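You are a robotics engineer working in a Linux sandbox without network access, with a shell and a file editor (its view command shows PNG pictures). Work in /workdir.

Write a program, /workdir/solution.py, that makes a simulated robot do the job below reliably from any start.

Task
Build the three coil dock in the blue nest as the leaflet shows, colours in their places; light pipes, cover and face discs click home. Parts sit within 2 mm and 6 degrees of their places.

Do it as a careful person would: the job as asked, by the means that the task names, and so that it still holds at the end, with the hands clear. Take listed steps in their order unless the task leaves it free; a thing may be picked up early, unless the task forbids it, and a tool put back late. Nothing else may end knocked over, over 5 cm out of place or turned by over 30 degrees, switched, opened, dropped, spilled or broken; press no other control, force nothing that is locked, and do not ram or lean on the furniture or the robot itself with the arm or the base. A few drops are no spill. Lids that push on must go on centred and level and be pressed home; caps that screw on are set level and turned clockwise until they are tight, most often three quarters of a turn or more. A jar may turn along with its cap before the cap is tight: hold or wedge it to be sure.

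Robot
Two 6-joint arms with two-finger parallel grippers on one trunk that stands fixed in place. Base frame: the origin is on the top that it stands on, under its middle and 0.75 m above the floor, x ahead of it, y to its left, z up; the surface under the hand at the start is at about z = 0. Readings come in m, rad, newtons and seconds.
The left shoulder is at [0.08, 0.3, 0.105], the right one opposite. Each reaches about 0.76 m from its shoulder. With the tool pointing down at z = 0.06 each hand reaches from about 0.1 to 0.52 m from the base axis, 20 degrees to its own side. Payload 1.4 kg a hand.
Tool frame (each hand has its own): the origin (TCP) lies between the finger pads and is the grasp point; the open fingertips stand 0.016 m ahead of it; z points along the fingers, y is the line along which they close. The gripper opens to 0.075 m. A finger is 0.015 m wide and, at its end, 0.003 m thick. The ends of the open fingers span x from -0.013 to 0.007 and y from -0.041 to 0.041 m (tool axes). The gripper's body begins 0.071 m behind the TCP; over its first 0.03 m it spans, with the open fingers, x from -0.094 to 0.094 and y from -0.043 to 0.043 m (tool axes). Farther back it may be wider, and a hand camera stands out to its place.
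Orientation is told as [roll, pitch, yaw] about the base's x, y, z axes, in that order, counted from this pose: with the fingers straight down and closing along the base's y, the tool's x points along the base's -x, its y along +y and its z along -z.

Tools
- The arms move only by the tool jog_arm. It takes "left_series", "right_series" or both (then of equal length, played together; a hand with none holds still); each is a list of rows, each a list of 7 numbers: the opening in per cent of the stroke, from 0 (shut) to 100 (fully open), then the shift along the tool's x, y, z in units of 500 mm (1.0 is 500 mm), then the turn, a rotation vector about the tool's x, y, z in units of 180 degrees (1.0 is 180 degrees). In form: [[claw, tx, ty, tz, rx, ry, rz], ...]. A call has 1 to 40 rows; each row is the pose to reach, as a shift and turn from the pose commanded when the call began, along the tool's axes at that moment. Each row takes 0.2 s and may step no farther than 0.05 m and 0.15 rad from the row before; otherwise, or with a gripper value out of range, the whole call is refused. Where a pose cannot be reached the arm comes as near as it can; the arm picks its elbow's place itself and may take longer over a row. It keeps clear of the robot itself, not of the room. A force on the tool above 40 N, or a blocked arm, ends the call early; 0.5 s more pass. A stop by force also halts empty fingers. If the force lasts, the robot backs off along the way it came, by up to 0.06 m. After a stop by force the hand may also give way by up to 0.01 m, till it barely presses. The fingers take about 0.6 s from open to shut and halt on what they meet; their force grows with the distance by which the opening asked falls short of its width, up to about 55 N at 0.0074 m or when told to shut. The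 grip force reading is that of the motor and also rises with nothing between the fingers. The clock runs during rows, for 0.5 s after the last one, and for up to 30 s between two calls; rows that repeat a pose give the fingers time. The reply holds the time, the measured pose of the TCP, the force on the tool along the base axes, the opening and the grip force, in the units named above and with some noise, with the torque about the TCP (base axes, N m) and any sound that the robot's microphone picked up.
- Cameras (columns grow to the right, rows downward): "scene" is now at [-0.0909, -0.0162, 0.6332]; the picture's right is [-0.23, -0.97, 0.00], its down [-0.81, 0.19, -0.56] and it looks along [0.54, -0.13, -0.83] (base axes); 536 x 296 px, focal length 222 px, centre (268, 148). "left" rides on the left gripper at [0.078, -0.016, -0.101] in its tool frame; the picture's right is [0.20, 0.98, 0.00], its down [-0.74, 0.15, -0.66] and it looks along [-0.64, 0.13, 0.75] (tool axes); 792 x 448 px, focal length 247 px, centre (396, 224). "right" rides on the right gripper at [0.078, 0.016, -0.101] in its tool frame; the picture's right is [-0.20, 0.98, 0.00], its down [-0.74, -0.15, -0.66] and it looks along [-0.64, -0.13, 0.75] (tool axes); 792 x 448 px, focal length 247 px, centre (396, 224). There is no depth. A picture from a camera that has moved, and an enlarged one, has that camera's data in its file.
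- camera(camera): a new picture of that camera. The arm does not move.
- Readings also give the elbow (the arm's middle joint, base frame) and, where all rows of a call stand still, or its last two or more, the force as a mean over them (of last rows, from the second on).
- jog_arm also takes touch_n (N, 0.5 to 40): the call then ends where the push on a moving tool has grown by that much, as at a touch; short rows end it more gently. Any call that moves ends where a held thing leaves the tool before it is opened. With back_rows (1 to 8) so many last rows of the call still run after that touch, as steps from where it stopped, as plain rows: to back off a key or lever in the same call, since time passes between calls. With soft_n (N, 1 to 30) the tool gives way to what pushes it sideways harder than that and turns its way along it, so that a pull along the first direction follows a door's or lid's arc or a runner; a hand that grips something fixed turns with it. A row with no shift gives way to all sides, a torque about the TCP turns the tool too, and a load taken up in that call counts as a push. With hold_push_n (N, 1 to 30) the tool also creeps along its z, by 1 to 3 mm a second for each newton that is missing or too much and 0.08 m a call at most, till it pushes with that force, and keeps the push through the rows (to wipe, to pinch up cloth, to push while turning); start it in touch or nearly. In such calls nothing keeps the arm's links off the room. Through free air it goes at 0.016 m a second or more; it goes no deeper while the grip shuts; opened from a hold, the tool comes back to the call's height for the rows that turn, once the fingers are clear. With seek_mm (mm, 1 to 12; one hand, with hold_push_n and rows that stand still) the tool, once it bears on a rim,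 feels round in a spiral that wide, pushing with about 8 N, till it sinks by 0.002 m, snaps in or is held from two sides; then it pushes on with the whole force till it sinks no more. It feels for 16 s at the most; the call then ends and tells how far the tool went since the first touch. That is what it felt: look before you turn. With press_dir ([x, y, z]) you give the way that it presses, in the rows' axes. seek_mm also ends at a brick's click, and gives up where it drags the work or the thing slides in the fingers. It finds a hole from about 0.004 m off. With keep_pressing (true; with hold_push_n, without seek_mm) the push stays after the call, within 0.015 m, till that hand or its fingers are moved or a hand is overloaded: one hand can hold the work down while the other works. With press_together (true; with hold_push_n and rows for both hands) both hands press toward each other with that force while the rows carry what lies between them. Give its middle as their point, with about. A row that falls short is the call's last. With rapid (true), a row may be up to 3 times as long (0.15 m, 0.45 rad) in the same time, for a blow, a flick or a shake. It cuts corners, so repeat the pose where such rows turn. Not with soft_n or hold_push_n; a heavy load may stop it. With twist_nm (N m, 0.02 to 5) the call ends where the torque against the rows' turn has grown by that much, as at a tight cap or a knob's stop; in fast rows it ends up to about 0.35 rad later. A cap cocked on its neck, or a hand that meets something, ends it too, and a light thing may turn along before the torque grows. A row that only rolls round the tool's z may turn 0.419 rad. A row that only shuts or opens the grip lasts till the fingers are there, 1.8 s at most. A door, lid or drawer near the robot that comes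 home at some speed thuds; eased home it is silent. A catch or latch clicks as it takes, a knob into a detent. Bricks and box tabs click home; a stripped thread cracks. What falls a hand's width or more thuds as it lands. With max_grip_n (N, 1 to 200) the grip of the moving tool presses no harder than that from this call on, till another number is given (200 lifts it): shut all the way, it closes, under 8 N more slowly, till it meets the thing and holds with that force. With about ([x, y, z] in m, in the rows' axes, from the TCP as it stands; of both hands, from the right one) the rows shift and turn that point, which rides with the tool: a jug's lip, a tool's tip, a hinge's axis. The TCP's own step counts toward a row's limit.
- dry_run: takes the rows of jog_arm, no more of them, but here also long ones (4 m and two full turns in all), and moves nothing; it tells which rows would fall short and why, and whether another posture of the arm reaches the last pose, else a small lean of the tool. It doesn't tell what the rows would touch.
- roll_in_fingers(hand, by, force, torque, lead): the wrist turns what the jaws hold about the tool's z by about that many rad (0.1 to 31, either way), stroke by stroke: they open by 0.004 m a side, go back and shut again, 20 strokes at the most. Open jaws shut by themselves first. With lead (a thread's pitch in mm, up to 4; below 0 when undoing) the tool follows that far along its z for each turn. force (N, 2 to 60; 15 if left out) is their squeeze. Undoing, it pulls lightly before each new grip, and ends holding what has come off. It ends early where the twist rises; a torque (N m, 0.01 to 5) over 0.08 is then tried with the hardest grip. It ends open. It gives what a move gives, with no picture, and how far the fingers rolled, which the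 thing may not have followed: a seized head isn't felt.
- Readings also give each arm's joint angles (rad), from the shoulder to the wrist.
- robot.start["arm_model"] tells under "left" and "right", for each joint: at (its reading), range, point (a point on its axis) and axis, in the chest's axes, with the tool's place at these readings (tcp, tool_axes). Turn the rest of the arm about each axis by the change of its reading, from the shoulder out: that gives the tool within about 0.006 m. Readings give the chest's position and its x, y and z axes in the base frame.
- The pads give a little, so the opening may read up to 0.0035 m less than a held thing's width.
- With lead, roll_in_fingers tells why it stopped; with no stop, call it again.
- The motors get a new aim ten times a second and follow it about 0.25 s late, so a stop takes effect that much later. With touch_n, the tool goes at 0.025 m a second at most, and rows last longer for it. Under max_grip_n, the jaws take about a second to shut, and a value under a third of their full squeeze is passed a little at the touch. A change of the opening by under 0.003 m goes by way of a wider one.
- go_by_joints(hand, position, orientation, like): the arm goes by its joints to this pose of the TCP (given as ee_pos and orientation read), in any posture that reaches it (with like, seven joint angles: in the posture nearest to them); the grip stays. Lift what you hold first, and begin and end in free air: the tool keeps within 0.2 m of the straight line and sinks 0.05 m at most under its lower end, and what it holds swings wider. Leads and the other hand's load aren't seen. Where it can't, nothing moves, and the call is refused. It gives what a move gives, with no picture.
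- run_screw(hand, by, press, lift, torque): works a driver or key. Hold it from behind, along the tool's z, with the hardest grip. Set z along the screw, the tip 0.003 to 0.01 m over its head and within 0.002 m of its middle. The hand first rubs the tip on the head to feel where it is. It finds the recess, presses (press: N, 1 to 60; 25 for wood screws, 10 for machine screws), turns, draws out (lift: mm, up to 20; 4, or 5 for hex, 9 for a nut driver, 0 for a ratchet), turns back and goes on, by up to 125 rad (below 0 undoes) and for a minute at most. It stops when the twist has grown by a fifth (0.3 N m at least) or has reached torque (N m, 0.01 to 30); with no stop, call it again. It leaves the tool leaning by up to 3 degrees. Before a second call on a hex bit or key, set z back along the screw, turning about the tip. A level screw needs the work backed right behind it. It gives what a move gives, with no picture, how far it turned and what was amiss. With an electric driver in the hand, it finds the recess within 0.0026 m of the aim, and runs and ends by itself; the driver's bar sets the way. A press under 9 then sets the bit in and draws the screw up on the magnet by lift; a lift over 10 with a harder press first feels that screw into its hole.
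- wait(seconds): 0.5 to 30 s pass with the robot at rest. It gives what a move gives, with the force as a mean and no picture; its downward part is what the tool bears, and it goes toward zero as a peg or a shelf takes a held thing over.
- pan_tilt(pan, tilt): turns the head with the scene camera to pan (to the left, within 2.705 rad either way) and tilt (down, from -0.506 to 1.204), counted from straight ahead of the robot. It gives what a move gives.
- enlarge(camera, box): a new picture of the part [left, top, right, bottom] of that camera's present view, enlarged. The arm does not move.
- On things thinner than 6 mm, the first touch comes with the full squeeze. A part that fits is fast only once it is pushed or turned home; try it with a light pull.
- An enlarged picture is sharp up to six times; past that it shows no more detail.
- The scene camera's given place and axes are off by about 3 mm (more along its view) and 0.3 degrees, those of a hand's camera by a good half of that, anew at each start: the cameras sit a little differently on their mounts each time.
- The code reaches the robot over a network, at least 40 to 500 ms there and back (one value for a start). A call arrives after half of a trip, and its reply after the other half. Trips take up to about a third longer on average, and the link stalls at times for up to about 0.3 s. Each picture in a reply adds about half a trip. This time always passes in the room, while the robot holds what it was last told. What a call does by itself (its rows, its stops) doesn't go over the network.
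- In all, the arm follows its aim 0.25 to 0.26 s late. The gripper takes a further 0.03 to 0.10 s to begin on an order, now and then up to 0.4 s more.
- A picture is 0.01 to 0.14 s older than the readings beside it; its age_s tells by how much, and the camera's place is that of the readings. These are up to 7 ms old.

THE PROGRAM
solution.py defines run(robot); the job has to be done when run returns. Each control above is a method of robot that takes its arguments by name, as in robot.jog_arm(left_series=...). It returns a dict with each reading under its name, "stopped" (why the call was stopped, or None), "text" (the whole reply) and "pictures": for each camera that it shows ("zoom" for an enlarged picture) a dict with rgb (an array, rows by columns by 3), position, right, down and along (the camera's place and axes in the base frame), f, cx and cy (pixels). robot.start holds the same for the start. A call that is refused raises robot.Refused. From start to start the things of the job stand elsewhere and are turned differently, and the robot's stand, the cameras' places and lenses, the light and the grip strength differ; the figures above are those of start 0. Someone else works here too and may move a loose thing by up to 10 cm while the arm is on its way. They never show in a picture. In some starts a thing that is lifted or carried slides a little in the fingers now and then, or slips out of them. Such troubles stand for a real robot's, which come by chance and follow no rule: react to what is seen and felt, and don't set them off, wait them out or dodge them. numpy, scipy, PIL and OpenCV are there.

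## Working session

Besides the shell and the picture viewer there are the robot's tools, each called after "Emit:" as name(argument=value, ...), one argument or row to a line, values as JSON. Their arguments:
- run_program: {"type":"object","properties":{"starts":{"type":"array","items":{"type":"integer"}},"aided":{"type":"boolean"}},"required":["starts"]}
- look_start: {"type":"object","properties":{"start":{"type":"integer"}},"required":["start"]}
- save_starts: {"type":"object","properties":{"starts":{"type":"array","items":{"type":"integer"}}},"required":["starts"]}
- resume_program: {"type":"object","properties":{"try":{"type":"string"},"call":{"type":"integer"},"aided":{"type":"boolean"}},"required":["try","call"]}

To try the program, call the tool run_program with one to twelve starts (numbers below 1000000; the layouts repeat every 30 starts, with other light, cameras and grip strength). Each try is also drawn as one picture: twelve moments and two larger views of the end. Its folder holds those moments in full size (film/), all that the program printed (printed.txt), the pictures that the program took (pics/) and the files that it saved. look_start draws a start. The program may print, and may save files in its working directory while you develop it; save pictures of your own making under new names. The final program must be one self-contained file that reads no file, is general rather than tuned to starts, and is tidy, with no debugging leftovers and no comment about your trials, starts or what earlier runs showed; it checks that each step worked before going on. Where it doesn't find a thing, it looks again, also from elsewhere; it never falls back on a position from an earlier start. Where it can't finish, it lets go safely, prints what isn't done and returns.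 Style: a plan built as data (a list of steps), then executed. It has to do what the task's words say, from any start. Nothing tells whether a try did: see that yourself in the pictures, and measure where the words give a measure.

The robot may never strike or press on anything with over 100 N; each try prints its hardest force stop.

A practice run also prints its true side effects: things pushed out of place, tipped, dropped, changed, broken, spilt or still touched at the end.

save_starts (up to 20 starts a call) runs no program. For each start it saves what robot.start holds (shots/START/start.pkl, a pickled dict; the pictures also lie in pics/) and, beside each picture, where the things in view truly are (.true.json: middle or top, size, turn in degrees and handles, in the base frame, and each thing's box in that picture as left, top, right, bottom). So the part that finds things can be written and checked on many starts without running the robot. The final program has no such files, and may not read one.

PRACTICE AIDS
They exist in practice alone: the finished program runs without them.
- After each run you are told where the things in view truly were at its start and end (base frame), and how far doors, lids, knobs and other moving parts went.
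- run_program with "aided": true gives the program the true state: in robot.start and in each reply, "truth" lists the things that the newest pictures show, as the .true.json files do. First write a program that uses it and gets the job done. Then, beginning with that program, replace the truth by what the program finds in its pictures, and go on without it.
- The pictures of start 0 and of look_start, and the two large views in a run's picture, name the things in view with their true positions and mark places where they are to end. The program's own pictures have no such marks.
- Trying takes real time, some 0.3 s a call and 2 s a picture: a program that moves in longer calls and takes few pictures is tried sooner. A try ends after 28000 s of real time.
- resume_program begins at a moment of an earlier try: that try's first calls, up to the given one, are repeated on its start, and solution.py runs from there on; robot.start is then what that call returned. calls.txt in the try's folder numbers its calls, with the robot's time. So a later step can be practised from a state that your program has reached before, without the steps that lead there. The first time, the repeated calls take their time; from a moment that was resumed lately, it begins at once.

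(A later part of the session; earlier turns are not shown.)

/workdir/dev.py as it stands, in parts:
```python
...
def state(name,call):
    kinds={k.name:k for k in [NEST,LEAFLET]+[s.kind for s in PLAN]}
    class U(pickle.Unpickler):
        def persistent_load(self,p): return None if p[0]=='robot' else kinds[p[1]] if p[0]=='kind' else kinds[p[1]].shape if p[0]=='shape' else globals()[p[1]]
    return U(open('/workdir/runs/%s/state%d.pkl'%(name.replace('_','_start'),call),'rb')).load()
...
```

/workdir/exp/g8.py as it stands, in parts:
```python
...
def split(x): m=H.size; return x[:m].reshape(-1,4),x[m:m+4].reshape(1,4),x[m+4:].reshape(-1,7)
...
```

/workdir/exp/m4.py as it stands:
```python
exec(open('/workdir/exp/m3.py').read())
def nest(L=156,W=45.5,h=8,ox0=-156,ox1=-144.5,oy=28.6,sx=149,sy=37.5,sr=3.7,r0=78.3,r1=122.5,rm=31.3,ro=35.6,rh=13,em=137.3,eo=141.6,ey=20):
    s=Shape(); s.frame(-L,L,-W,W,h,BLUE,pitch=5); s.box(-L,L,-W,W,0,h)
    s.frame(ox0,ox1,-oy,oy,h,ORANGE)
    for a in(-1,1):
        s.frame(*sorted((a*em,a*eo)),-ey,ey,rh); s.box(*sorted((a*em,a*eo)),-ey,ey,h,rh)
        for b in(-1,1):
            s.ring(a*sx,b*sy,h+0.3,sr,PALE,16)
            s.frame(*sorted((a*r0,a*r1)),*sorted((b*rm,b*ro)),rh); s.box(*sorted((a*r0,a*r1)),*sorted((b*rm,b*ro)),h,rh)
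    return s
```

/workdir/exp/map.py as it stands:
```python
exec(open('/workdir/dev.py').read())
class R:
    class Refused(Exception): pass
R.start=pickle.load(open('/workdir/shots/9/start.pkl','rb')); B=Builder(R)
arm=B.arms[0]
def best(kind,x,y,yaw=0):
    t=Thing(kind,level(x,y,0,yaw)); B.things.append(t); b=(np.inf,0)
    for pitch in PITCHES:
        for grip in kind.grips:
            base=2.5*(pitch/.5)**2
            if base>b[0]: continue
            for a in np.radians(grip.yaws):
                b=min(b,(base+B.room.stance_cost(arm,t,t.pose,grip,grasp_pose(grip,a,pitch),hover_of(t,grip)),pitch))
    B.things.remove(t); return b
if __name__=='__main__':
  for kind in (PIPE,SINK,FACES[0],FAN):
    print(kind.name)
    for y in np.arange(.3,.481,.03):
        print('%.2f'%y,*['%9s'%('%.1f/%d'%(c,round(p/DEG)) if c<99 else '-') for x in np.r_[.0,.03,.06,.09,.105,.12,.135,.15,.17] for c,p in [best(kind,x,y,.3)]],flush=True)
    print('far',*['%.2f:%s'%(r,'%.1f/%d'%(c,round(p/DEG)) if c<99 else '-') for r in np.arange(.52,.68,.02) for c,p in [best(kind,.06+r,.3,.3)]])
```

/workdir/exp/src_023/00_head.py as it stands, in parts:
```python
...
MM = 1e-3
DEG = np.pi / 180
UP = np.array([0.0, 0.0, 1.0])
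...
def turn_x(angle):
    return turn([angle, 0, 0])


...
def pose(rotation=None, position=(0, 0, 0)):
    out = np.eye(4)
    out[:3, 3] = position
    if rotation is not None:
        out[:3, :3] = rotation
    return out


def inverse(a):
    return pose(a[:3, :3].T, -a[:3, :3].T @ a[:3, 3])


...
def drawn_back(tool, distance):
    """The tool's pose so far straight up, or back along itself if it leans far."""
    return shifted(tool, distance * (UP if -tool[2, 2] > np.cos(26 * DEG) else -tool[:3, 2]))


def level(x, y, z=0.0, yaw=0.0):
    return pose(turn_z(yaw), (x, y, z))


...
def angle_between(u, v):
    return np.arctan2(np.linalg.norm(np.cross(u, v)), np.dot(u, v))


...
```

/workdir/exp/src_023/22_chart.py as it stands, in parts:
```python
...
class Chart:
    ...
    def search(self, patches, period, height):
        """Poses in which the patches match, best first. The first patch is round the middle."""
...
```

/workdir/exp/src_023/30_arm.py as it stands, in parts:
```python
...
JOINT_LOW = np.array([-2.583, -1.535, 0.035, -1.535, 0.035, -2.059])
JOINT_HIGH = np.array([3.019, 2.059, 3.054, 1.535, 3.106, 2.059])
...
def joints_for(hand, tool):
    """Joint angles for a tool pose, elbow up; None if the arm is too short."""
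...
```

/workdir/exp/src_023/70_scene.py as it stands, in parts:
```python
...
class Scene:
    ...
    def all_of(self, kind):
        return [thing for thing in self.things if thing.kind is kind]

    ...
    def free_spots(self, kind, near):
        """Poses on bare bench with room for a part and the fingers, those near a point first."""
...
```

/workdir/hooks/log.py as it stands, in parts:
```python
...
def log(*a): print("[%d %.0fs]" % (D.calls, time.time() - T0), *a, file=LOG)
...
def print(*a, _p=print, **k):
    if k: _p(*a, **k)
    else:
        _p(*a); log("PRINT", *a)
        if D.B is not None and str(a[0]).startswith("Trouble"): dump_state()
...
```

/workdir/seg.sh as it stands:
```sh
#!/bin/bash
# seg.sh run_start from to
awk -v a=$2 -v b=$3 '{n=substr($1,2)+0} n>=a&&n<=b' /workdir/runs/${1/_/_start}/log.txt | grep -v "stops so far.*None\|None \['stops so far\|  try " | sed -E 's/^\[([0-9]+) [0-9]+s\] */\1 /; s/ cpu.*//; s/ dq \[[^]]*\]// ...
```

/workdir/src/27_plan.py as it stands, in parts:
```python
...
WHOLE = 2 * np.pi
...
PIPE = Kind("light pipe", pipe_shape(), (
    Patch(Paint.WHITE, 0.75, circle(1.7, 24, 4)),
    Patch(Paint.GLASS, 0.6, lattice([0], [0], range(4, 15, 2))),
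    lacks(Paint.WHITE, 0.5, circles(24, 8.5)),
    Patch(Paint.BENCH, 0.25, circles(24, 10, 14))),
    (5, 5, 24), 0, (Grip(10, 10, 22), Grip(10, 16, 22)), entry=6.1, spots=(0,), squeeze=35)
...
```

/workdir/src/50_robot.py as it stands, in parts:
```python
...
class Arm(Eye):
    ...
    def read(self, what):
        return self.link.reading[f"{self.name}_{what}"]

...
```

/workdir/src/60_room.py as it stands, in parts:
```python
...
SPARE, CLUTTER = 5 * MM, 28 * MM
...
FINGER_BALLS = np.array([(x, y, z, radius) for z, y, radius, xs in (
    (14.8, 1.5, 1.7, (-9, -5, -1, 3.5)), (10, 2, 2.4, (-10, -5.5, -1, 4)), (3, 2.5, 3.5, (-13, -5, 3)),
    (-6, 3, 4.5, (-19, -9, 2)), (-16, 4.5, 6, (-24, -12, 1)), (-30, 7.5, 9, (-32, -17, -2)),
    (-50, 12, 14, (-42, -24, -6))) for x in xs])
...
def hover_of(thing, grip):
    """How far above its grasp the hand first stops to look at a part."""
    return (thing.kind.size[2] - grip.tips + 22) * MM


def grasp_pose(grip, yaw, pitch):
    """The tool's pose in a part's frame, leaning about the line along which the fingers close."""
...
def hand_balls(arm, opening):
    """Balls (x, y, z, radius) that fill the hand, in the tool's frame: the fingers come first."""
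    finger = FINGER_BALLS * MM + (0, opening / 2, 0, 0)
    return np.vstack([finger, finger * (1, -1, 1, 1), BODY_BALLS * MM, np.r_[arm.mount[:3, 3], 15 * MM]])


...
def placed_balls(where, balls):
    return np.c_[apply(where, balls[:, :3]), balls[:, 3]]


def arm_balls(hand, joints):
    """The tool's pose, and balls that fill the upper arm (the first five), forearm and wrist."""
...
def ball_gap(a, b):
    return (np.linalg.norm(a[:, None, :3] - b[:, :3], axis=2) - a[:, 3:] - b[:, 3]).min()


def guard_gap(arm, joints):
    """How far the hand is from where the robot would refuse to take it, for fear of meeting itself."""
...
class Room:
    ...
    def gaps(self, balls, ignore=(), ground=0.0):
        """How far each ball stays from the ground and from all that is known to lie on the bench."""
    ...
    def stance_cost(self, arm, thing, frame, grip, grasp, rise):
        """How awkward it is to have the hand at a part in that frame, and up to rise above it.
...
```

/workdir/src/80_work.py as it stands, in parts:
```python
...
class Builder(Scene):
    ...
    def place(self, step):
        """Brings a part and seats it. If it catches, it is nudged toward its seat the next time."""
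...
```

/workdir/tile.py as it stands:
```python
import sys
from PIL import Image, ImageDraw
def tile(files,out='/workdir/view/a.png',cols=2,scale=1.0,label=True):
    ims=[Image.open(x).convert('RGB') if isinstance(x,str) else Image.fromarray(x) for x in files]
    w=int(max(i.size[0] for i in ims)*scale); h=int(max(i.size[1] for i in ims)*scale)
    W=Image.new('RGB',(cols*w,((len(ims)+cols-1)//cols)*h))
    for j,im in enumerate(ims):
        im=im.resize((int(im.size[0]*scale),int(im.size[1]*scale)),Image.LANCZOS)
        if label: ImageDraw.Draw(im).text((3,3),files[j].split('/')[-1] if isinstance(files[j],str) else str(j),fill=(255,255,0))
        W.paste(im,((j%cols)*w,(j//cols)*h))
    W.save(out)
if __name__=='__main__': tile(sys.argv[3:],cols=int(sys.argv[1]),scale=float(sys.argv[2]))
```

View /workdir/view/a.png

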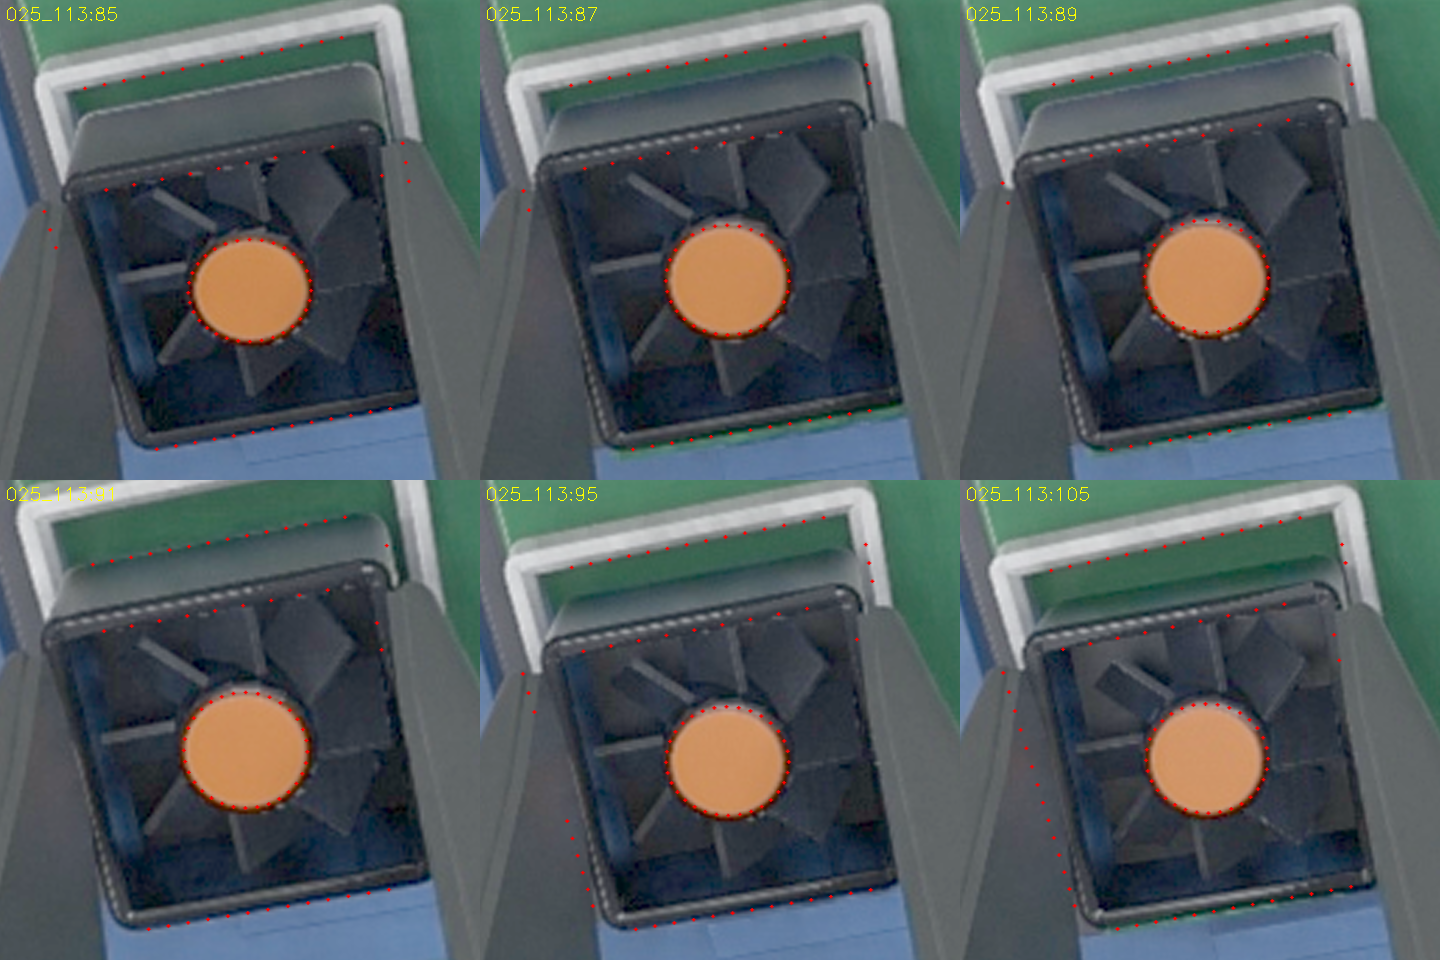

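```bash
cd /workdir && cat > /tmp/r1.py <<'E'
import glob,re,collections
C=collections.defaultdict(list)
for f in sorted(glob.glob('/workdir/runs/02[035]*/log.txt')):
    seq=''
    for l in open(f):
        m=re.search(r'INSERT (.*?) (True|False)',l)
        if m:
            k=m[1].split()[-1]; seq+=m[2][0]
            if m[2]=='True' or len(seq)==4: C[k].append(seq); seq=''
        elif 'TAKE' in l and seq: C[k].append(seq+'.'); seq=''
for k in C: print(k,dict(collections.Counter(C[k])))
E
python /tmp/r1.py; grep -h "PRINT Trouble" runs/025*/log.txt | sed 's/.*Trouble: //' | sort | uniq -c | sort -rn; ./seg.sh 025_111 128 215 150 | grep -v "nest OK"
```

```text
floor {'T': 29, 'FT': 1}
board {'T': 27, 'FFFF': 1}
fan {'T': 23, 'FFFF': 4, 'FT': 2}
pipe {'T': 73}
sink {'T': 66, 'FFFF': 1}
ferrite {'T': 62, 'FT': 4}
coil {'T': 64, 'FT': 2}
cover {'T': 17}
disc {'T': 49, 'FT': 1}
     16 the fingers did not close on the cover.
     15 there is no room to put the fan down.
      8 no light pipe is found that an arm can bring.
      2 the fan does not go in.
      1 the left arm was stopped: stopped in row 6 (left hand): the held thing left the tool; the commanded pose is now the measured one.
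      1 the heat sink is not where it was seen.
      1 the fingers did not close on the fan.
      1 the ferrite is not where it was seen.
128 move right n=5 at [ 181.1 -277.2 26. ] err [-0.1 0. -0.3] F [ 0. -1. 1.] w 36.9
129 see#70 right fan OK 0.88 n=106 r(0.6 1.3 -0.0) t(-0.6 -0.4 -0.5)
130 grip right 0.0 -> 24.8 N 31.9
131 move right n=9 at [ 181.5 -277. 54.3] err [ 0.3 -0.1 0.2] F [ 0. 1. -0.] w 24.8
132 see#71 right fan HELD OK 0.91 n=71 r(0.4 -0.7 0.3) t(0.3 -0.3 0.3)
134 move right n=68 at [297.8 149.4 66.3] err [ 0.5 -0.4 -0.5] F [1. 3. 0.] w 24.8
135 see#73 right fan HELD OK 0.93 n=71 r(-0.4 -0.3 -0.3) t(0.0 -0.0 0.2)
136 move right n=5 at [297.8 149.8 56.6] err [ 0.4 -0.4 -0.2] F [ 1. -0. -1.] w 24.8
137 see#75 right fan HELD OK 0.92 n=71 r(-0.2 -0.2 -0.1) t(0.0 -0.0 0.1)
138 move right n=2 at [296.7 150.2 56.5] err [-0.8 0. 0.7] F [-0. -1. -0.] w 24.8
139 see#77 right fan HELD OK 0.93 n=71 r(-0.2 -0.1 0.0) t(0.0 -0.0 0.1)
140 move right n=7 at [297.9 150.2 51.5] err [ 0.4 -0. 3.2] F [-1. -3. 0.] w 24.8
141 move right n=3 push 3 at [298.5 149.9 49.4] err [ 1.1 -0.3 1.2] F [-2. -2. 9.] w 24.8
142 see#79 right fan HELD OK 0.94 n=71 r(0.2 -0.1 0.1) t(0.2 0.7 1.6)
142 INSERT fan False clicks 0/0 r(0.6 -0.1 0.0) t(-0.0 1.0 3.3)
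143 move right n=3 at [298. 149. 57.4] err [ 0.6 -1.1 1. ] F [1. 4. 1.] w 24.8
144 see#81 right fan HELD OK 0.90 n=71 r(-0.3 0.1 -0.1) t(-0.0 -0.1 -0.0)
145 move right n=2 at [297.5 151.3 55. ] err [ 0.1 1.1 -0.5] F [-1. -3. 1.] w 24.8
146 see#83 right fan HELD OK 0.92 n=71 r(-0.3 0.0 0.0) t(0.0 -0.1 0.1)
147 move right n=2 at [297.7 150.6 55. ] err [ 0.4 0.4 -0.5] F [1. 3. 1.] w 24.8
148 see#85 right fan HELD OK 0.92 n=71 r(-0.3 -0.1 0.0) t(0.0 -0.0 0.1)
149 move right n=2 at [297.2 150.8 55.1] err [-0.1 0.6 -0.4] F [-0. -2. -2.] w 24.8
150 see#87 right fan HELD OK 0.93 n=71 r(-0.3 -0.0 -0.1) t(0.0 -0.0 0.2)
151 move right n=2 at [299.4 149. 54.7] err [ 2.1 -1.1 -0.8] F [-0. -1. -1.] w 24.8
152 see#89 right fan HELD OK 0.93 n=71 r(-0.2 0.1 0.0) t(-0.1 -0.1 -0.2)
153 move right n=2 at [297.1 149.8 53.7] err [-0.2 -0.3 -1.8] F [ 1. -0. 1.] w 24.8
154 move right n=6 at [297. 150.1 51.3] err [0.2 0. 3.3] F [-0. -1. 3.] w 24.8
155 move right n=3 push 3 at [297.6 150.1 50. ] err [ 0.8 -0. 2. ] F [-2. -1. 7.] w 24.8
156 see#91 right fan HELD OK 0.93 n=56 r(-0.0 -0.0 0.0) t(0.1 0.2 0.6)
156 INSERT fan False [-0.6 -0. ] clicks 0/0 r(0.5 0.1 -0.3) t(0.2 1.0 3.3)
157 move right n=3 at [298.4 150.4 56.8] err [1.1 0.3 0.4] F [-0. -2. -1.] w 24.8
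158 see#93 right fan HELD OK 0.93 n=71 r(-0.3 -0.0 -0.0) t(0.0 -0.0 0.2)
159 move right n=2 at [297.7 150.3 55.1] err [ 0.4 0.2 -0.3] F [0. 2. 2.] w 24.8
160 see#95 right fan HELD OK 0.93 n=71 r(-0.4 -0.0 -0.0) t(0.0 -0.0 0.2)
161 move right n=7 at [296.6 150. 51.2] err [ 0.6 -0.2 3.3] F [1. 1. 4.] w 24.8
162 move right n=3 push 3 at [297. 149.4 49.1] err [ 0.9 -0.8 1.2] F [-2. 1. 12.] w 24.8
163 see#97 right fan HELD OK 0.94 n=70 r(-0.2 0.1 0.2) t(0.1 0.2 0.7)
163 INSERT fan False [-1.2 0.1] clicks 0/0 r(0.8 0.0 -0.1) t(0.4 0.3 2.7)
164 move right n=4 at [297.1 149.9 54.2] err [-0.2 -0.1 -2.2] F [ 0. -1. -1.] w 24.8
165 see#99 right fan HELD OK 0.93 n=71 r(0.1 -0.1 0.3) t(0.2 0.6 1.7)
166 move right n=2 at [297.4 149.8 53.5] err [ 0.1 -0.2 -1.8] F [1. 2. 0.] w 24.8
167 see#101 right fan HELD OK 0.92 n=70 r(0.2 0.0 0.3) t(0.3 0.8 1.9)
168 move right n=2 at [295.5 151.5 57.9] err [-1.7 1.5 2.7] F [-1. -3. -1.] w 24.8
169 see#103 right fan HELD OK 0.91 n=71 r(-0.3 0.0 -0.0) t(-0.0 -0.2 -0.1)
170 move right n=3 at [297.9 148.6 53.4] err [ 0.7 -1.4 -1.7] F [1. 4. 0.] w 24.8
171 see#105 right fan HELD OK 0.91 n=71 r(0.2 -0.0 0.1) t(0.1 0.4 0.9)
172 move right n=2 at [296.4 149.4 55.1] err [-0.7 -0.5 -0. ] F [-2. -2. -0.] w 24.8
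173 see#107 right fan HELD OK 0.91 n=71 r(-0.2 0.0 -0.0) t(-0.0 -0.1 -0.0)
174 move right n=2 at [296.6 149.3 55. ] err [-0.5 -0.6 -0.1] F [-0. -2. -0.] w 24.8
175 move right n=7 at [297.5 149.1 53.8] err [ 1.8 -1.2 6.2] F [0. 2. 7.] w 24.8
176 move right n=5 push 3 at [296.9 149.2 48.9] err [ 1.2 -1.1 1.3] F [-1. -2. 7.] w 24.8
177 see#109 right fan HELD OK 0.93 n=71 r(-0.2 -0.0 0.1) t(0.1 0.1 0.6)
177 INSERT fan False [-1.4 0.3] clicks 0/0 r(0.5 -0.4 -0.1) t(0.8 0.4 3.1)
177 PRINT Trouble: the fan does not go in.
179 move right n=10 at [297.3 148.4 79.2] err [-0. -0.8 -1.4] F [1. 3. 2.] w 24.8
179 SETDOWN
180 move right n=23 at [198.2 79.9 42.4] err [-2.6 -0.1 -1.1] F [0. 1. 0.] w 24.8
181 see#110 right fan HELD OK 0.93 n=71 r(-0.2 0.2 0.0) t(-0.1 -0.2 -0.3)
182 move right n=10 push 4 at [201.6 79.2 26.5] err [ 0.7 -0.9 2.9] F [-3. 0. 11.] w 24.8
183 grip right 34.0 -> 33.9 N 0.1
184 move right n=8 at [200.6 78. 43.4] err [0.3 0.4 0.5] F [ 1. -0. -1.] w 33.9
184 TAKE fan [0.201, 0.079, 0.003] tilt 0 to [0.296, 0.15, 0.024] left grip 0 cost 0.5 pitch -0 yaw -90 -> 1
186 move right n=67 at [ 291.7 -256. 537.2] err [-2.2 0.7 2. ] F [ 0. -0. -1.] w 33.9
188 move left n=49 at [199.8 80.9 55. ] err [-0.9 -0.9 0.6] F [1. 1. 0.] w 56.6
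189 see#111 left fan OK 0.93 n=106 r(0.6 0.1 -0.2) t(0.7 0.1 1.1)
190 move left n=6 at [199.6 82. 37.1] err [-0.9 0.4 -0.8] F [-1. 0. -1.] w 35.8
191 see#112 left fan OK 0.92 n=106 r(0.6 -0.3 0.1) t(0.5 -0.0 0.0)
192 move left n=4 at [200. 82. 26.] err [-0.3 0.5 -0.4] F [ 1. -2. 1.] w 35.8
193 see#113 left fan OK 0.92 n=106 r(0.3 -0.3 0.1) t(0.1 0.0 -0.4)
194 grip left 0.0 -> 25.1 N 34.9
195 move left n=9 at [201.5 81. 55.1] err [ 0.4 -0.6 0.7] F [ 1. -0. -1.] w 24.7
196 see#114 left fan HELD OK 0.93 n=75 r(-0.9 -0.6 0.7) t(0.9 -0.3 -0.0)
197 move left n=27 at [292.8 150. 65.2] err [0.1 0.2 0.1] F [-0. 0. 0.] w 24.7
198 see#116 left fan HELD OK 0.93 n=75 r(0.1 -1.3 0.1) t(0.5 0.1 -0.5)
199 move left n=6 at [293. 150.8 55.2] err [ 0. 1.1 -0. ] F [0. 0. 1.] w 24.7
200 see#118 left fan HELD OK 0.94 n=76 r(-0.0 -0.8 0.1) t(0.4 0.1 -0.4)
201 move left n=2 at [294. 149.2 55. ] err [ 0.9 -0.6 0.7] F [-1. 1. -1.] w 24.7
202 see#120 left fan HELD OK 0.93 n=76 r(0.1 -0.6 0.0) t(0.3 0.1 -0.4)
203 move left n=2 at [294. 149.4 54.9] err [ 1. -0.4 0.4] F [ 1. -1. 1.] w 24.7
204 see#122 left fan HELD OK 0.93 n=76 r(0.1 -0.5 -0.0) t(0.3 0.0 -0.3)
205 move left n=2 at [293.4 149.4 54.3] err [ 0.4 -0.4 -0.3] F [-1. -0. -0.] w 24.7
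206 see#124 left fan HELD OK 0.93 n=76 r(0.1 -0.4 -0.1) t(0.2 0.0 -0.3)
207 move left n=2 at [293.2 151. 55. ] err [0.2 1.2 0.4] F [ 0. -0. -1.] w 24.7
208 see#126 left fan HELD OK 0.94 n=76 r(-0.0 -0.3 0.0) t(0.2 0.0 -0.3)
209 move left n=2 at [292.9 149.4 54.4] err [-0.1 -0.4 -0.2] F [ 0. -0. 0.] w 24.7
210 move left n=7 at [292.6 150. 48.3] err [-0.4 0.2 1.2] F [ 0. -0. 8.] w 24.7
211 move left n=2 push 3 at [292.1 150.1 48. ] err [-0.9 0.2 0.8] F [ 0. -1. 13.] w 24.7
212 see#128 left fan HELD OK 0.93 n=60 r(-0.1 -0.3 0.0) t(-0.1 -0.0 0.1)
212 INSERT fan True clicks 0/0 r(0.2 -0.2 -0.1) t(-0.7 0.1 1.6)
213 grip left 34.0 -> 34.0 N 0.0
214 move left n=8 at [292.9 149.5 72.2] err [ 0.6 -0.3 -0.1] F [ 1. -0. -1.] w 34.0
```

```bash
cd /workdir && cat > /tmp/a1.py <<'E'
exec(open('/workdir/dev.py').read())
B=state('025_113',165); arm=B.arms[1]; thing=arm.held; print(thing.pose, arm.grip)
grasp=inverse(thing.pose)
fingers, body = np.split(hand_balls(arm, arm.grip.width * MM + 2 * SPARE), [2 * len(FINGER_BALLS)])
print((placed_balls(grasp,fingers)[:,2]-fingers[:,3]).min())
for k,spot in enumerate(B.free_spots(thing.kind, thing.place[:3, 3])):
    frames = [spot @ level(0, 0, 0, yaw) for yaw in np.arange(0, WHOLE, thing.kind.period or 15 * DEG)]
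    print(spot[:2,3],[B.room.stance_cost(arm, thing, frame, arm.grip, grasp, 25 * MM) for frame in frames])
    if k>5: break
E
python /tmp/a1.py
cat > /tmp/a2.py <<'E'
exec(open('/workdir/dev.py').read())
B=state('025_129',183)
for t in B.things: print(t.kind.name,t.pose[:3,3],angle_between(t.pose[:3,2],UP)/DEG)
print([a.errors[0] for a in B.arms])
E
python /tmp/a2.py; ./seg.sh 025_129 140 215 150 | grep -v "nest OK" | tail -42; cat /tmp/m4.py
```

```text
[[ 0.035  0.99   0.14   0.001]
 [ 0.999 -0.034 -0.011  0.002]
 [-0.007  0.14  -0.99   0.014]
 [ 0.     0.     0.     1.   ]] Grip(width=26, tips=6.5, top=13, x=0.0, yaws=(0, 180, 90, 270), push=0.0)
-0.003575890164687859
[0.16 0.16] [inf, inf, inf, inf]
[0.16 0.2 ] [inf, inf, inf, inf]
[0.16 0.08] [inf, inf, inf, inf]
[0.36 0.12] [inf, inf, inf, inf]
[0.36 0.12] [inf, inf, inf, inf]
[0.12 0.16] [inf, inf, inf, inf]
[0.12 0.16] [inf, inf, inf, inf]
leaflet [ 0.513  0.315 -0.004] 0.28492087602029187
nest [ 0.291  0.236 -0.001] 0.21721879454799367
cover [ 0.427  0.521 -0.   ] 0.06553966007525161
ferrite [ 0.236 -0.075  0.012] 0.9648297390175913
ferrite [ 0.238 -0.15   0.012] 1.0151943957512757
ferrite [ 0.235 -0.     0.012] 0.9699697371856489
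heat sink [ 0.09  -0.056  0.   ] 0.009797197174901809
heat sink [ 0.362 -0.23  -0.   ] 0.011984632286761866
red coil [0.311 0.002 0.011] 0.5643499880295658
heat sink [0.196 0.211 0.   ] 0.010949817384179853
blue coil [ 0.313 -0.073  0.011] 0.39194872608691195
pink face disc [ 0.442 -0.277 -0.   ] 0.03973340481778809
grey face disc [0.585 0.03  0.   ] 0.07192399976194053
yellow coil [ 0.315 -0.149  0.009] 1.050186022116987
black face disc [ 0.456  0.015 -0.   ] 0.0930062575686778
light pipe [0.122 0.339 0.   ] 0.3129915632893342
[array([-0.017, -0.006,  0.02 ,  0.022,  0.002, -0.025]), array([ 0.03 , -0.007,  0.006, -0.02 , -0.013,  0.048])]
177 move left n=2 push 3 at [289.4 198.5 49.3] err [ 0.2 -0.1 -1. ] F [-0. -0. 4.] w 8.7
177 INSERT light pipe True clicks 2/2 r(0.0 0.1 -0.0) t(0.1 0.3 -1.0)
178 grip left 18.0 -> 17.8 N 0.0
179 move left n=10 at [289.6 198.7 78. ] err [ 0.2 -0.1 -0.5] F [ 0. -1. -1.] w 17.8
181 see#96 left light pipe OK 0.93 n=78 r(0.3 -0.2 -0.0) t(-0.2 -0.8 1.3)
181 CHECK light pipe r(0.2 -0.1 0.0) t(0.0 -0.1 0.1)
182 move left n=20 at [178.6 219.6 116.2] err [-0.8 0.6 0.5] F [ 1. -1. 0.] w 17.8
183 see#97 left light pipe OK 0.81 0.82 n=105 r(1.1 0.5 0.0) t(-0.7 0.2 0.5)
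183 PRINT Trouble: no light pipe is found that an arm can bring.
185 move left n=10 at [179.1 219.4 146.2] err [ 0.2 0. -0.3] F [ 0. -0. -1.] w 17.8
186 move left n=6 at [178.4 218.9 115.9] err [-1.1 -0.1 0.2] F [ 0. -0. 0.] w 17.8
187 see#98 left light pipe OK 0.80 0.81 n=105 r(1.0 0.2 -0.0) t(0.0 -0.0 0.0)
187 PRINT Trouble: no light pipe is found that an arm can bring.
189 move left n=10 at [178.3 218.6 146.1] err [ 0.1 -0.3 0. ] F [-1. -0. -1.] w 17.8
190 move left n=6 at [179.6 219.6 115.8] err [0.1 0.7 0.1] F [ 1. -1. 1.] w 17.8
191 see#99 left light pipe OK 0.80 0.81 n=105 r(0.9 0.3 0.0) t(-0.3 0.0 0.3)
191 PRINT Trouble: no light pipe is found that an arm can bring.
193 move left n=10 at [180. 219.5 145.9] err [ 0.2 -0.1 -0. ] F [ 0. 0. -1.] w 17.8
194 move left n=6 at [179.9 218.6 116.1] err [ 0.5 -0.3 0.4] F [0. 0. 1.] w 17.8
195 see#100 left light pipe OK 0.81 0.82 n=105 r(0.9 0.4 0.0) t(-0.2 -0.5 0.6)
195 PRINT Trouble: no light pipe is found that an arm can bring.
197 move left n=10 at [179.8 218.8 146.2] err [-0.1 0.1 0.1] F [-1. 1. -1.] w 17.8
198 move left n=6 at [179.2 218.9 115.7] err [-0.3 0. -0.1] F [-0. -1. -0.] w 17.8
199 see#101 left light pipe OK 0.82 0.81 n=105 r(0.8 0.2 0.0) t(-0.5 0.1 0.1)
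199 PRINT Trouble: no light pipe is found that an arm can bring.
201 move left n=10 at [179.3 218.7 145.4] err [-0.1 -0.1 -0.4] F [ 0. 1. -1.] w 17.8
202 move left n=6 at [179.1 218.5 115.8] err [-0.3 -0.3 0.1] F [1. 0. 1.] w 17.8
203 see#102 left light pipe OK 0.81 0.81 n=105 r(0.8 0.2 0.0) t(-0.2 -0.1 0.5)
203 PRINT Trouble: no light pipe is found that an arm can bring.
205 move left n=10 at [179. 218.3 145.8] err [-0.1 -0.2 -0. ] F [-1. 1. -1.] w 17.8
206 move left n=6 at [179.1 219.4 115.7] err [-0.3 0.7 -0. ] F [ 0. -1. 1.] w 17.8
207 see#103 left light pipe OK 0.80 0.80 n=105 r(0.6 0.2 0.0) t(-0.1 -0.7 0.6)
207 PRINT Trouble: no light pipe is found that an arm can bring.
209 move left n=10 at [179.5 219.9 145.5] err [ 0.4 0.2 -0.2] F [-1. -0. -1.] w 17.8
210 move left n=6 at [179.4 218.8 115.4] err [-0. 0.1 -0.3] F [ 1. -0. 0.] w 17.8
211 see#104 left light pipe OK 0.80 0.81 n=105 r(0.5 0.1 0.0) t(-0.3 -0.3 0.3)
211 PRINT Trouble: no light pipe is found that an arm can bring.
211 PRINT Stopped: gave up after 8 attempts.
213 move left n=10 at [179.4 218.9 145.4] err [-0.1 -0. -0.1] F [ 0. 0. -1.] w 17.8
214 move left n=27 at [292.5 256.2 536.7] err [-1.4 -0.5 1.5] F [ 0. 1. -1.] w 17.8
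214 PRINT Not fitted: light pipe, heat sink, heat sink, heat sink, ferrite, ferrite, ferrite, blue coil, yellow coil, red coil, cover, black face disc
214 END
exec(open('/tmp/map.py').read().split("if __name__")[0])
d=pickle.load(open('runs/023_start129/ov/095.pkl','rb')); print('belief',(d['camera']@d['pose'])[:3,3])
def terms(kind,grip,x,y,yaw,pitch,roll=0):
    t=Thing(kind,level(x,y)); g=grasp_pose(grip,yaw,pitch); g=g@pose(turn_x(roll)); rise=hover_of(t,grip)
    tools=[drawn_back(t.pose@g,h) for h in (0,rise/3,rise)]
    path=[joints_for('left',T) for T in tools]
    if any(p is None for p in path): return None
    path=np.array(path); m=path-arm.errors[0]
    lim=np.minimum(m-JOINT_LOW,JOINT_HIGH-m).min(0)
    fingers, body = np.split(hand_balls(arm, grip.width * MM + 2 * SPARE), [2 * len(FINGER_BALLS)])
    guard=min(guard_gap(arm,q) for q in path)
    own=min(ball_gap(placed_balls(arm_balls('left',q)[0],body),arm_balls('left',q)[1][:5]) for q in path)
    room=min(B.room.gaps(placed_balls(T,body)).min() for T in tools)
    fg=B.room.gaps(np.vstack([placed_balls(T,fingers) for T in tools])).min()
    return lim.min(),lim.argmin(),guard/MM,own/MM,room/MM,fg/MM
for x in (.133,.123):
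  print('x',x)
  for pitch in np.radians([-60,-55,-50,-45,-40,-30,-20,0,20,30,35,40,45]):
    rows=[(min(r[0]*100,r[2],r[3]-4,r[4]-4),yaw,r) for yaw in np.arange(0,WHOLE,5*DEG) if (r:=terms(PIPE,PIPE.grips[1],x,.336,yaw,pitch))]
    b=max(rows,key=lambda r:r[0]); print('%4d'%(pitch/DEG),'yaw %4d'%(b[1]/DEG),'lim %.2f j%d guard %.0f own %.0f room %.0f fing %.0f'%b[2])
```

```bash
cd /workdir && cat > /tmp/m5.py <<'E'
exec(open('/workdir/dev.py').read())
B=state('025_129',183); arm=B.arms[0]; t=B.all_of(PIPE)[0]; print(t.pose[:3,3],arm.errors)
def terms(grip,yaw,pitch,roll=0,rise=None):
    g=grasp_pose(grip,yaw,pitch); g=g@pose(turn_x(roll)); rise=rise or hover_of(t,grip)
    tools=[drawn_back(level(*t.pose[:3,3])@g,h) for h in (0,rise/3,rise)]
    path=[joints_for('left',T) for T in tools]
    if any(p is None for p in path): return None
    path=np.array(path); m=path-arm.errors[0]
    lim=np.minimum(m-JOINT_LOW,JOINT_HIGH-m).min(0)
    fingers, body = np.split(hand_balls(arm, grip.width * MM + 2 * SPARE), [2 * len(FINGER_BALLS)])
    guard=min(guard_gap(arm,q) for q in path)
    own=min(ball_gap(placed_balls(arm_balls('left',q)[0],body),arm_balls('left',q)[1][:5]) for q in path)
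    room=min(B.room.gaps(placed_balls(T,body),[t]).min() for T in tools)
    fg=B.room.gaps(np.vstack([placed_balls(T,fingers) for T in tools]),[t]).min()
    return lim.min(),lim.argmin(),guard/MM,own/MM,room/MM,fg/MM,B.room.stance_cost(arm,t,level(*t.pose[:3,3]),grip,g,rise)
if __name__=='__main__':
  for grip in PIPE.grips:
    for pitch in np.radians([-65,-60,-55,-50,-45,-40,-30,-20,0,20,30,35,40,45,50,55]):
        rows=[(min(r[0]*100-3,r[2],r[3],r[4]-4,r[5]*4+2),yaw,r) for yaw in np.arange(0,WHOLE,5*DEG) if (r:=terms(grip,yaw,pitch))]
        b=max(rows,key=lambda r:r[0]); print('%4d'%(pitch/DEG),'yaw %4d'%(b[1]/DEG),'lim %.2f j%d guard %.0f own %.0f room %.0f fing %.0f cost %.1f'%b[2])
E
python /tmp/m5.py; cat > /tmp/m6.py <<'E'
import json,glob,numpy as np
rows=[]
for s in range(30):
    fs=glob.glob('/workdir/shots/%d/pics/*.true.json'%s); T={}
    for f in fs:
        d=json.load(open(f)); d=d['things'] if isinstance(d,dict) else d
        for t in d: T[(t['name'],round(t['centre'][0],3),round(t['centre'][1],3))]=t
    for (n,x,y) in T:
        r=min(np.hypot(x-.06,y-.3),np.hypot(x-.06,y+.3))
        if r<.135: rows.append((round(r,3),s,n,x,y))
for r in sorted(rows): print(r)
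E
python /tmp/m6.py
```

```text
[0.122 0.339 0.   ] [[-0.017 -0.006  0.02   0.022  0.002 -0.025]
 [ 0.    -0.001 -0.001 -0.002  0.    -0.   ]]
 -65 yaw   35 lim 0.01 j3 guard 0 own 18 room -25 fing -4 cost inf
 -59 yaw   45 lim 0.04 j3 guard -6 own 19 room -15 fing 2 cost inf
 -55 yaw   50 lim 0.08 j3 guard -9 own 15 room -5 fing 8 cost inf
 -50 yaw   40 lim 0.10 j3 guard -3 own 7 room -3 fing 11 cost inf
 -45 yaw   35 lim 0.13 j3 guard -0 own 0 room 2 fing 11 cost inf
 -40 yaw   40 lim 0.16 j3 guard -4 own -3 room 8 fing 11 cost inf
 -29 yaw   35 lim 0.21 j3 guard -13 own -14 room 19 fing 11 cost inf
 -20 yaw  325 lim 0.22 j3 guard -20 own -6 room 14 fing 10 cost inf
   0 yaw   75 lim 0.26 j3 guard -22 own -17 room 1 fing 7 cost inf
  20 yaw   55 lim 0.24 j3 guard -25 own -33 room 1 fing -5 cost inf
  29 yaw  315 lim -0.20 j5 guard -45 own -42 room -4 fing -7 cost inf
  35 yaw  320 lim -0.33 j5 guard -47 own -43 room -7 fing -8 cost inf
  40 yaw  325 lim -0.46 j5 guard -49 own -44 room -12 fing -11 cost inf
  45 yaw  330 lim -0.57 j5 guard -53 own -45 room -17 fing -13 cost inf
  50 yaw  334 lim -0.66 j5 guard -57 own -47 room -22 fing -17 cost inf
  55 yaw  330 lim -0.74 j5 guard -56 own -46 room -18 fing -13 cost inf
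 -65 yaw   45 lim 0.01 j3 guard -5 own 18 room -19 fing 2 cost inf
 -59 yaw   50 lim 0.04 j3 guard -8 own 19 room -9 fing 8 cost inf
 -55 yaw   50 lim 0.07 j3 guard -9 own 16 room -5 fing 14 cost inf
 -50 yaw   40 lim 0.10 j3 guard -3 own 8 room 0 fing 16 cost inf
 -45 yaw   35 lim 0.13 j3 guard -1 own 1 room 2 fing 17 cost inf
 -40 yaw   35 lim 0.15 j3 guard -2 own -5 room 9 fing 17 cost inf
 -29 yaw   40 lim 0.20 j3 guard -14 own -12 room 25 fing 16 cost inf
 -20 yaw  325 lim 0.22 j3 guard -21 own -5 room 14 fing 13 cost inf
   0 yaw   75 lim 0.26 j3 guard -21 own -16 room 7 fing 7 cost inf
  20 yaw   55 lim 0.24 j3 guard -25 own -30 room 7 fing -5 cost inf
  29 yaw  315 lim -0.16 j5 guard -43 own -40 room 2 fing -7 cost inf
  35 yaw  320 lim -0.30 j5 guard -45 own -42 room -1 fing -8 cost inf
  40 yaw  325 lim -0.43 j5 guard -48 own -44 room -6 fing -11 cost inf
  45 yaw  330 lim -0.54 j5 guard -52 own -46 room -11 fing -13 cost inf
  50 yaw  334 lim -0.65 j5 guard -57 own -46 room -16 fing -17 cost inf
  55 yaw  330 lim -0.73 j5 guard -56 own -44 room -17 fing -13 cost inf
(np.float64(0.099), 5, 'black face disc', 0.131, -0.231)
(np.float64(0.099), 26, 'finned heat sink', 0.136, -0.237)
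(np.float64(0.102), 21, 'small fan', 0.158, -0.271)
(np.float64(0.104), 8, 'pink face disc', 0.155, -0.257)
(np.float64(0.126), 7, 'small fan', 0.157, -0.22)
(np.float64(0.128), 25, 'finned heat sink', 0.186, -0.32)
(np.float64(0.129), 23, 'ferrite disc', 0.187, -0.28)
(np.float64(0.129), 23, 'finned heat sink', 0.038, -0.173)
(np.float64(0.13), 22, 'light pipe', 0.173, -0.236)
(np.float64(0.131), 15, 'black face disc', 0.177, -0.242)
(np.float64(0.133), 2, 'grey face disc', 0.151, -0.203)
```

```bash
cd /workdir && cat > /tmp/m7.py <<'E'
exec(open('/tmp/m5.py').read().split("if __name__")[0])
from scipy.optimize import minimize
def score(p,grip,rise=None):
    r=terms(grip,p[0],p[1],p[2],rise)
    return -100 if r is None else min(r[0]*200-6,r[2],r[3],r[4]-4,r[5]*4+2)
for rise in (30*MM,15*MM):
  for roll in np.radians([0,-8,8,-15,15,-25,25]):
    grip=PIPE.grips[1]
    best=max((score((y,p,roll),grip,rise),y,p) for y in np.radians(np.arange(-60,80,10)) for p in np.radians([-52,-48,-44,-40,-35]))
    o=minimize(lambda p:-score((*p,roll),grip,rise),best[1:],method='Nelder-Mead',options=dict(maxfev=60))
    print('rise %.0f roll %.0f yaw %.0f pitch %.0f'%(rise/MM,roll/DEG,*(o.x/DEG)),'lim %.2f j%d guard %.0f own %.0f room %.0f fing %.0f cost %.1f'%terms(grip,*o.x,roll,rise))
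g=grasp_pose(grip,35*DEG,-45*DEG); T=level(*t.pose[:3,3])@g; body=hand_balls(arm,.02)[2*len(FINGER_BALLS):]
print(np.c_[placed_balls(T,body)/MM,B.room.gaps(placed_balls(T,body),[t])/MM].round())
E
python /tmp/m7.py
```

```text
[0.122 0.339 0.   ] [[-0.017 -0.006  0.02   0.022  0.002 -0.025]
 [ 0.    -0.001 -0.001 -0.002  0.    -0.   ]]
rise 30 roll 0 yaw 35 pitch -43 lim 0.14 j3 guard -1 own -1 room 3 fing 17 cost inf
rise 30 roll -8 yaw 41 pitch -43 lim 0.13 j3 guard -1 own 4 room 3 fing 16 cost inf
rise 30 roll 8 yaw 30 pitch -46 lim 0.12 j3 guard -1 own -1 room 3 fing 16 cost inf
rise 30 roll -15 yaw 50 pitch -45 lim 0.11 j3 guard -3 own 14 room 1 fing 15 cost inf
rise 30 roll 15 yaw -32 pitch -30 lim 0.19 j3 guard 3 own 7 room 14 fing 13 cost 1.1
rise 30 roll -25 yaw 52 pitch -34 lim 0.14 j3 guard -0 own 18 room 4 fing 14 cost inf
rise 30 roll 25 yaw -17 pitch -24 lim 0.16 j3 guard 13 own 13 room 17 fing 13 cost 0.5
rise 15 roll 0 yaw 35 pitch -43 lim 0.19 j3 guard -1 own -1 room 3 fing 17 cost inf
rise 15 roll -8 yaw 41 pitch -43 lim 0.19 j3 guard -1 own 4 room 3 fing 16 cost inf
rise 15 roll 8 yaw 30 pitch -46 lim 0.18 j3 guard -1 own -1 room 3 fing 16 cost inf
rise 15 roll -15 yaw 47 pitch -41 lim 0.19 j3 guard -2 own 9 room 2 fing 15 cost inf
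rise 15 roll 15 yaw -32 pitch -30 lim 0.25 j3 guard 3 own 7 room 12 fing 13 cost 1.1
rise 15 roll -25 yaw 52 pitch -34 lim 0.20 j3 guard -0 own 18 room 4 fing 14 cost inf
rise 15 roll 25 yaw -3 pitch -39 lim 0.17 j3 guard 5 own 3 room 7 fing 14 cost 1.1
[[238. 378.  46.  24.   2.]
 [219. 406.  46.  24.  13.]
 [199. 434.  46.  24.  21.]
 [222. 367.  66.  24.  19.]
 [202. 395.  66.  24.  29.]
 [183. 422.  66.  24.  36.]
 [204. 355.  88.  24.  40.]
 [185. 382.  88.  24.  50.]
 [165. 410.  88.  24.  59.]
 [224. 410.  92.  36.  21.]
 [248. 426. 121.  40.  46.]
 [188. 385. 132.  14. 118.]
 [165. 368. 146.  18. 128.]
 [150. 338. 165.  15.  60.]]
```

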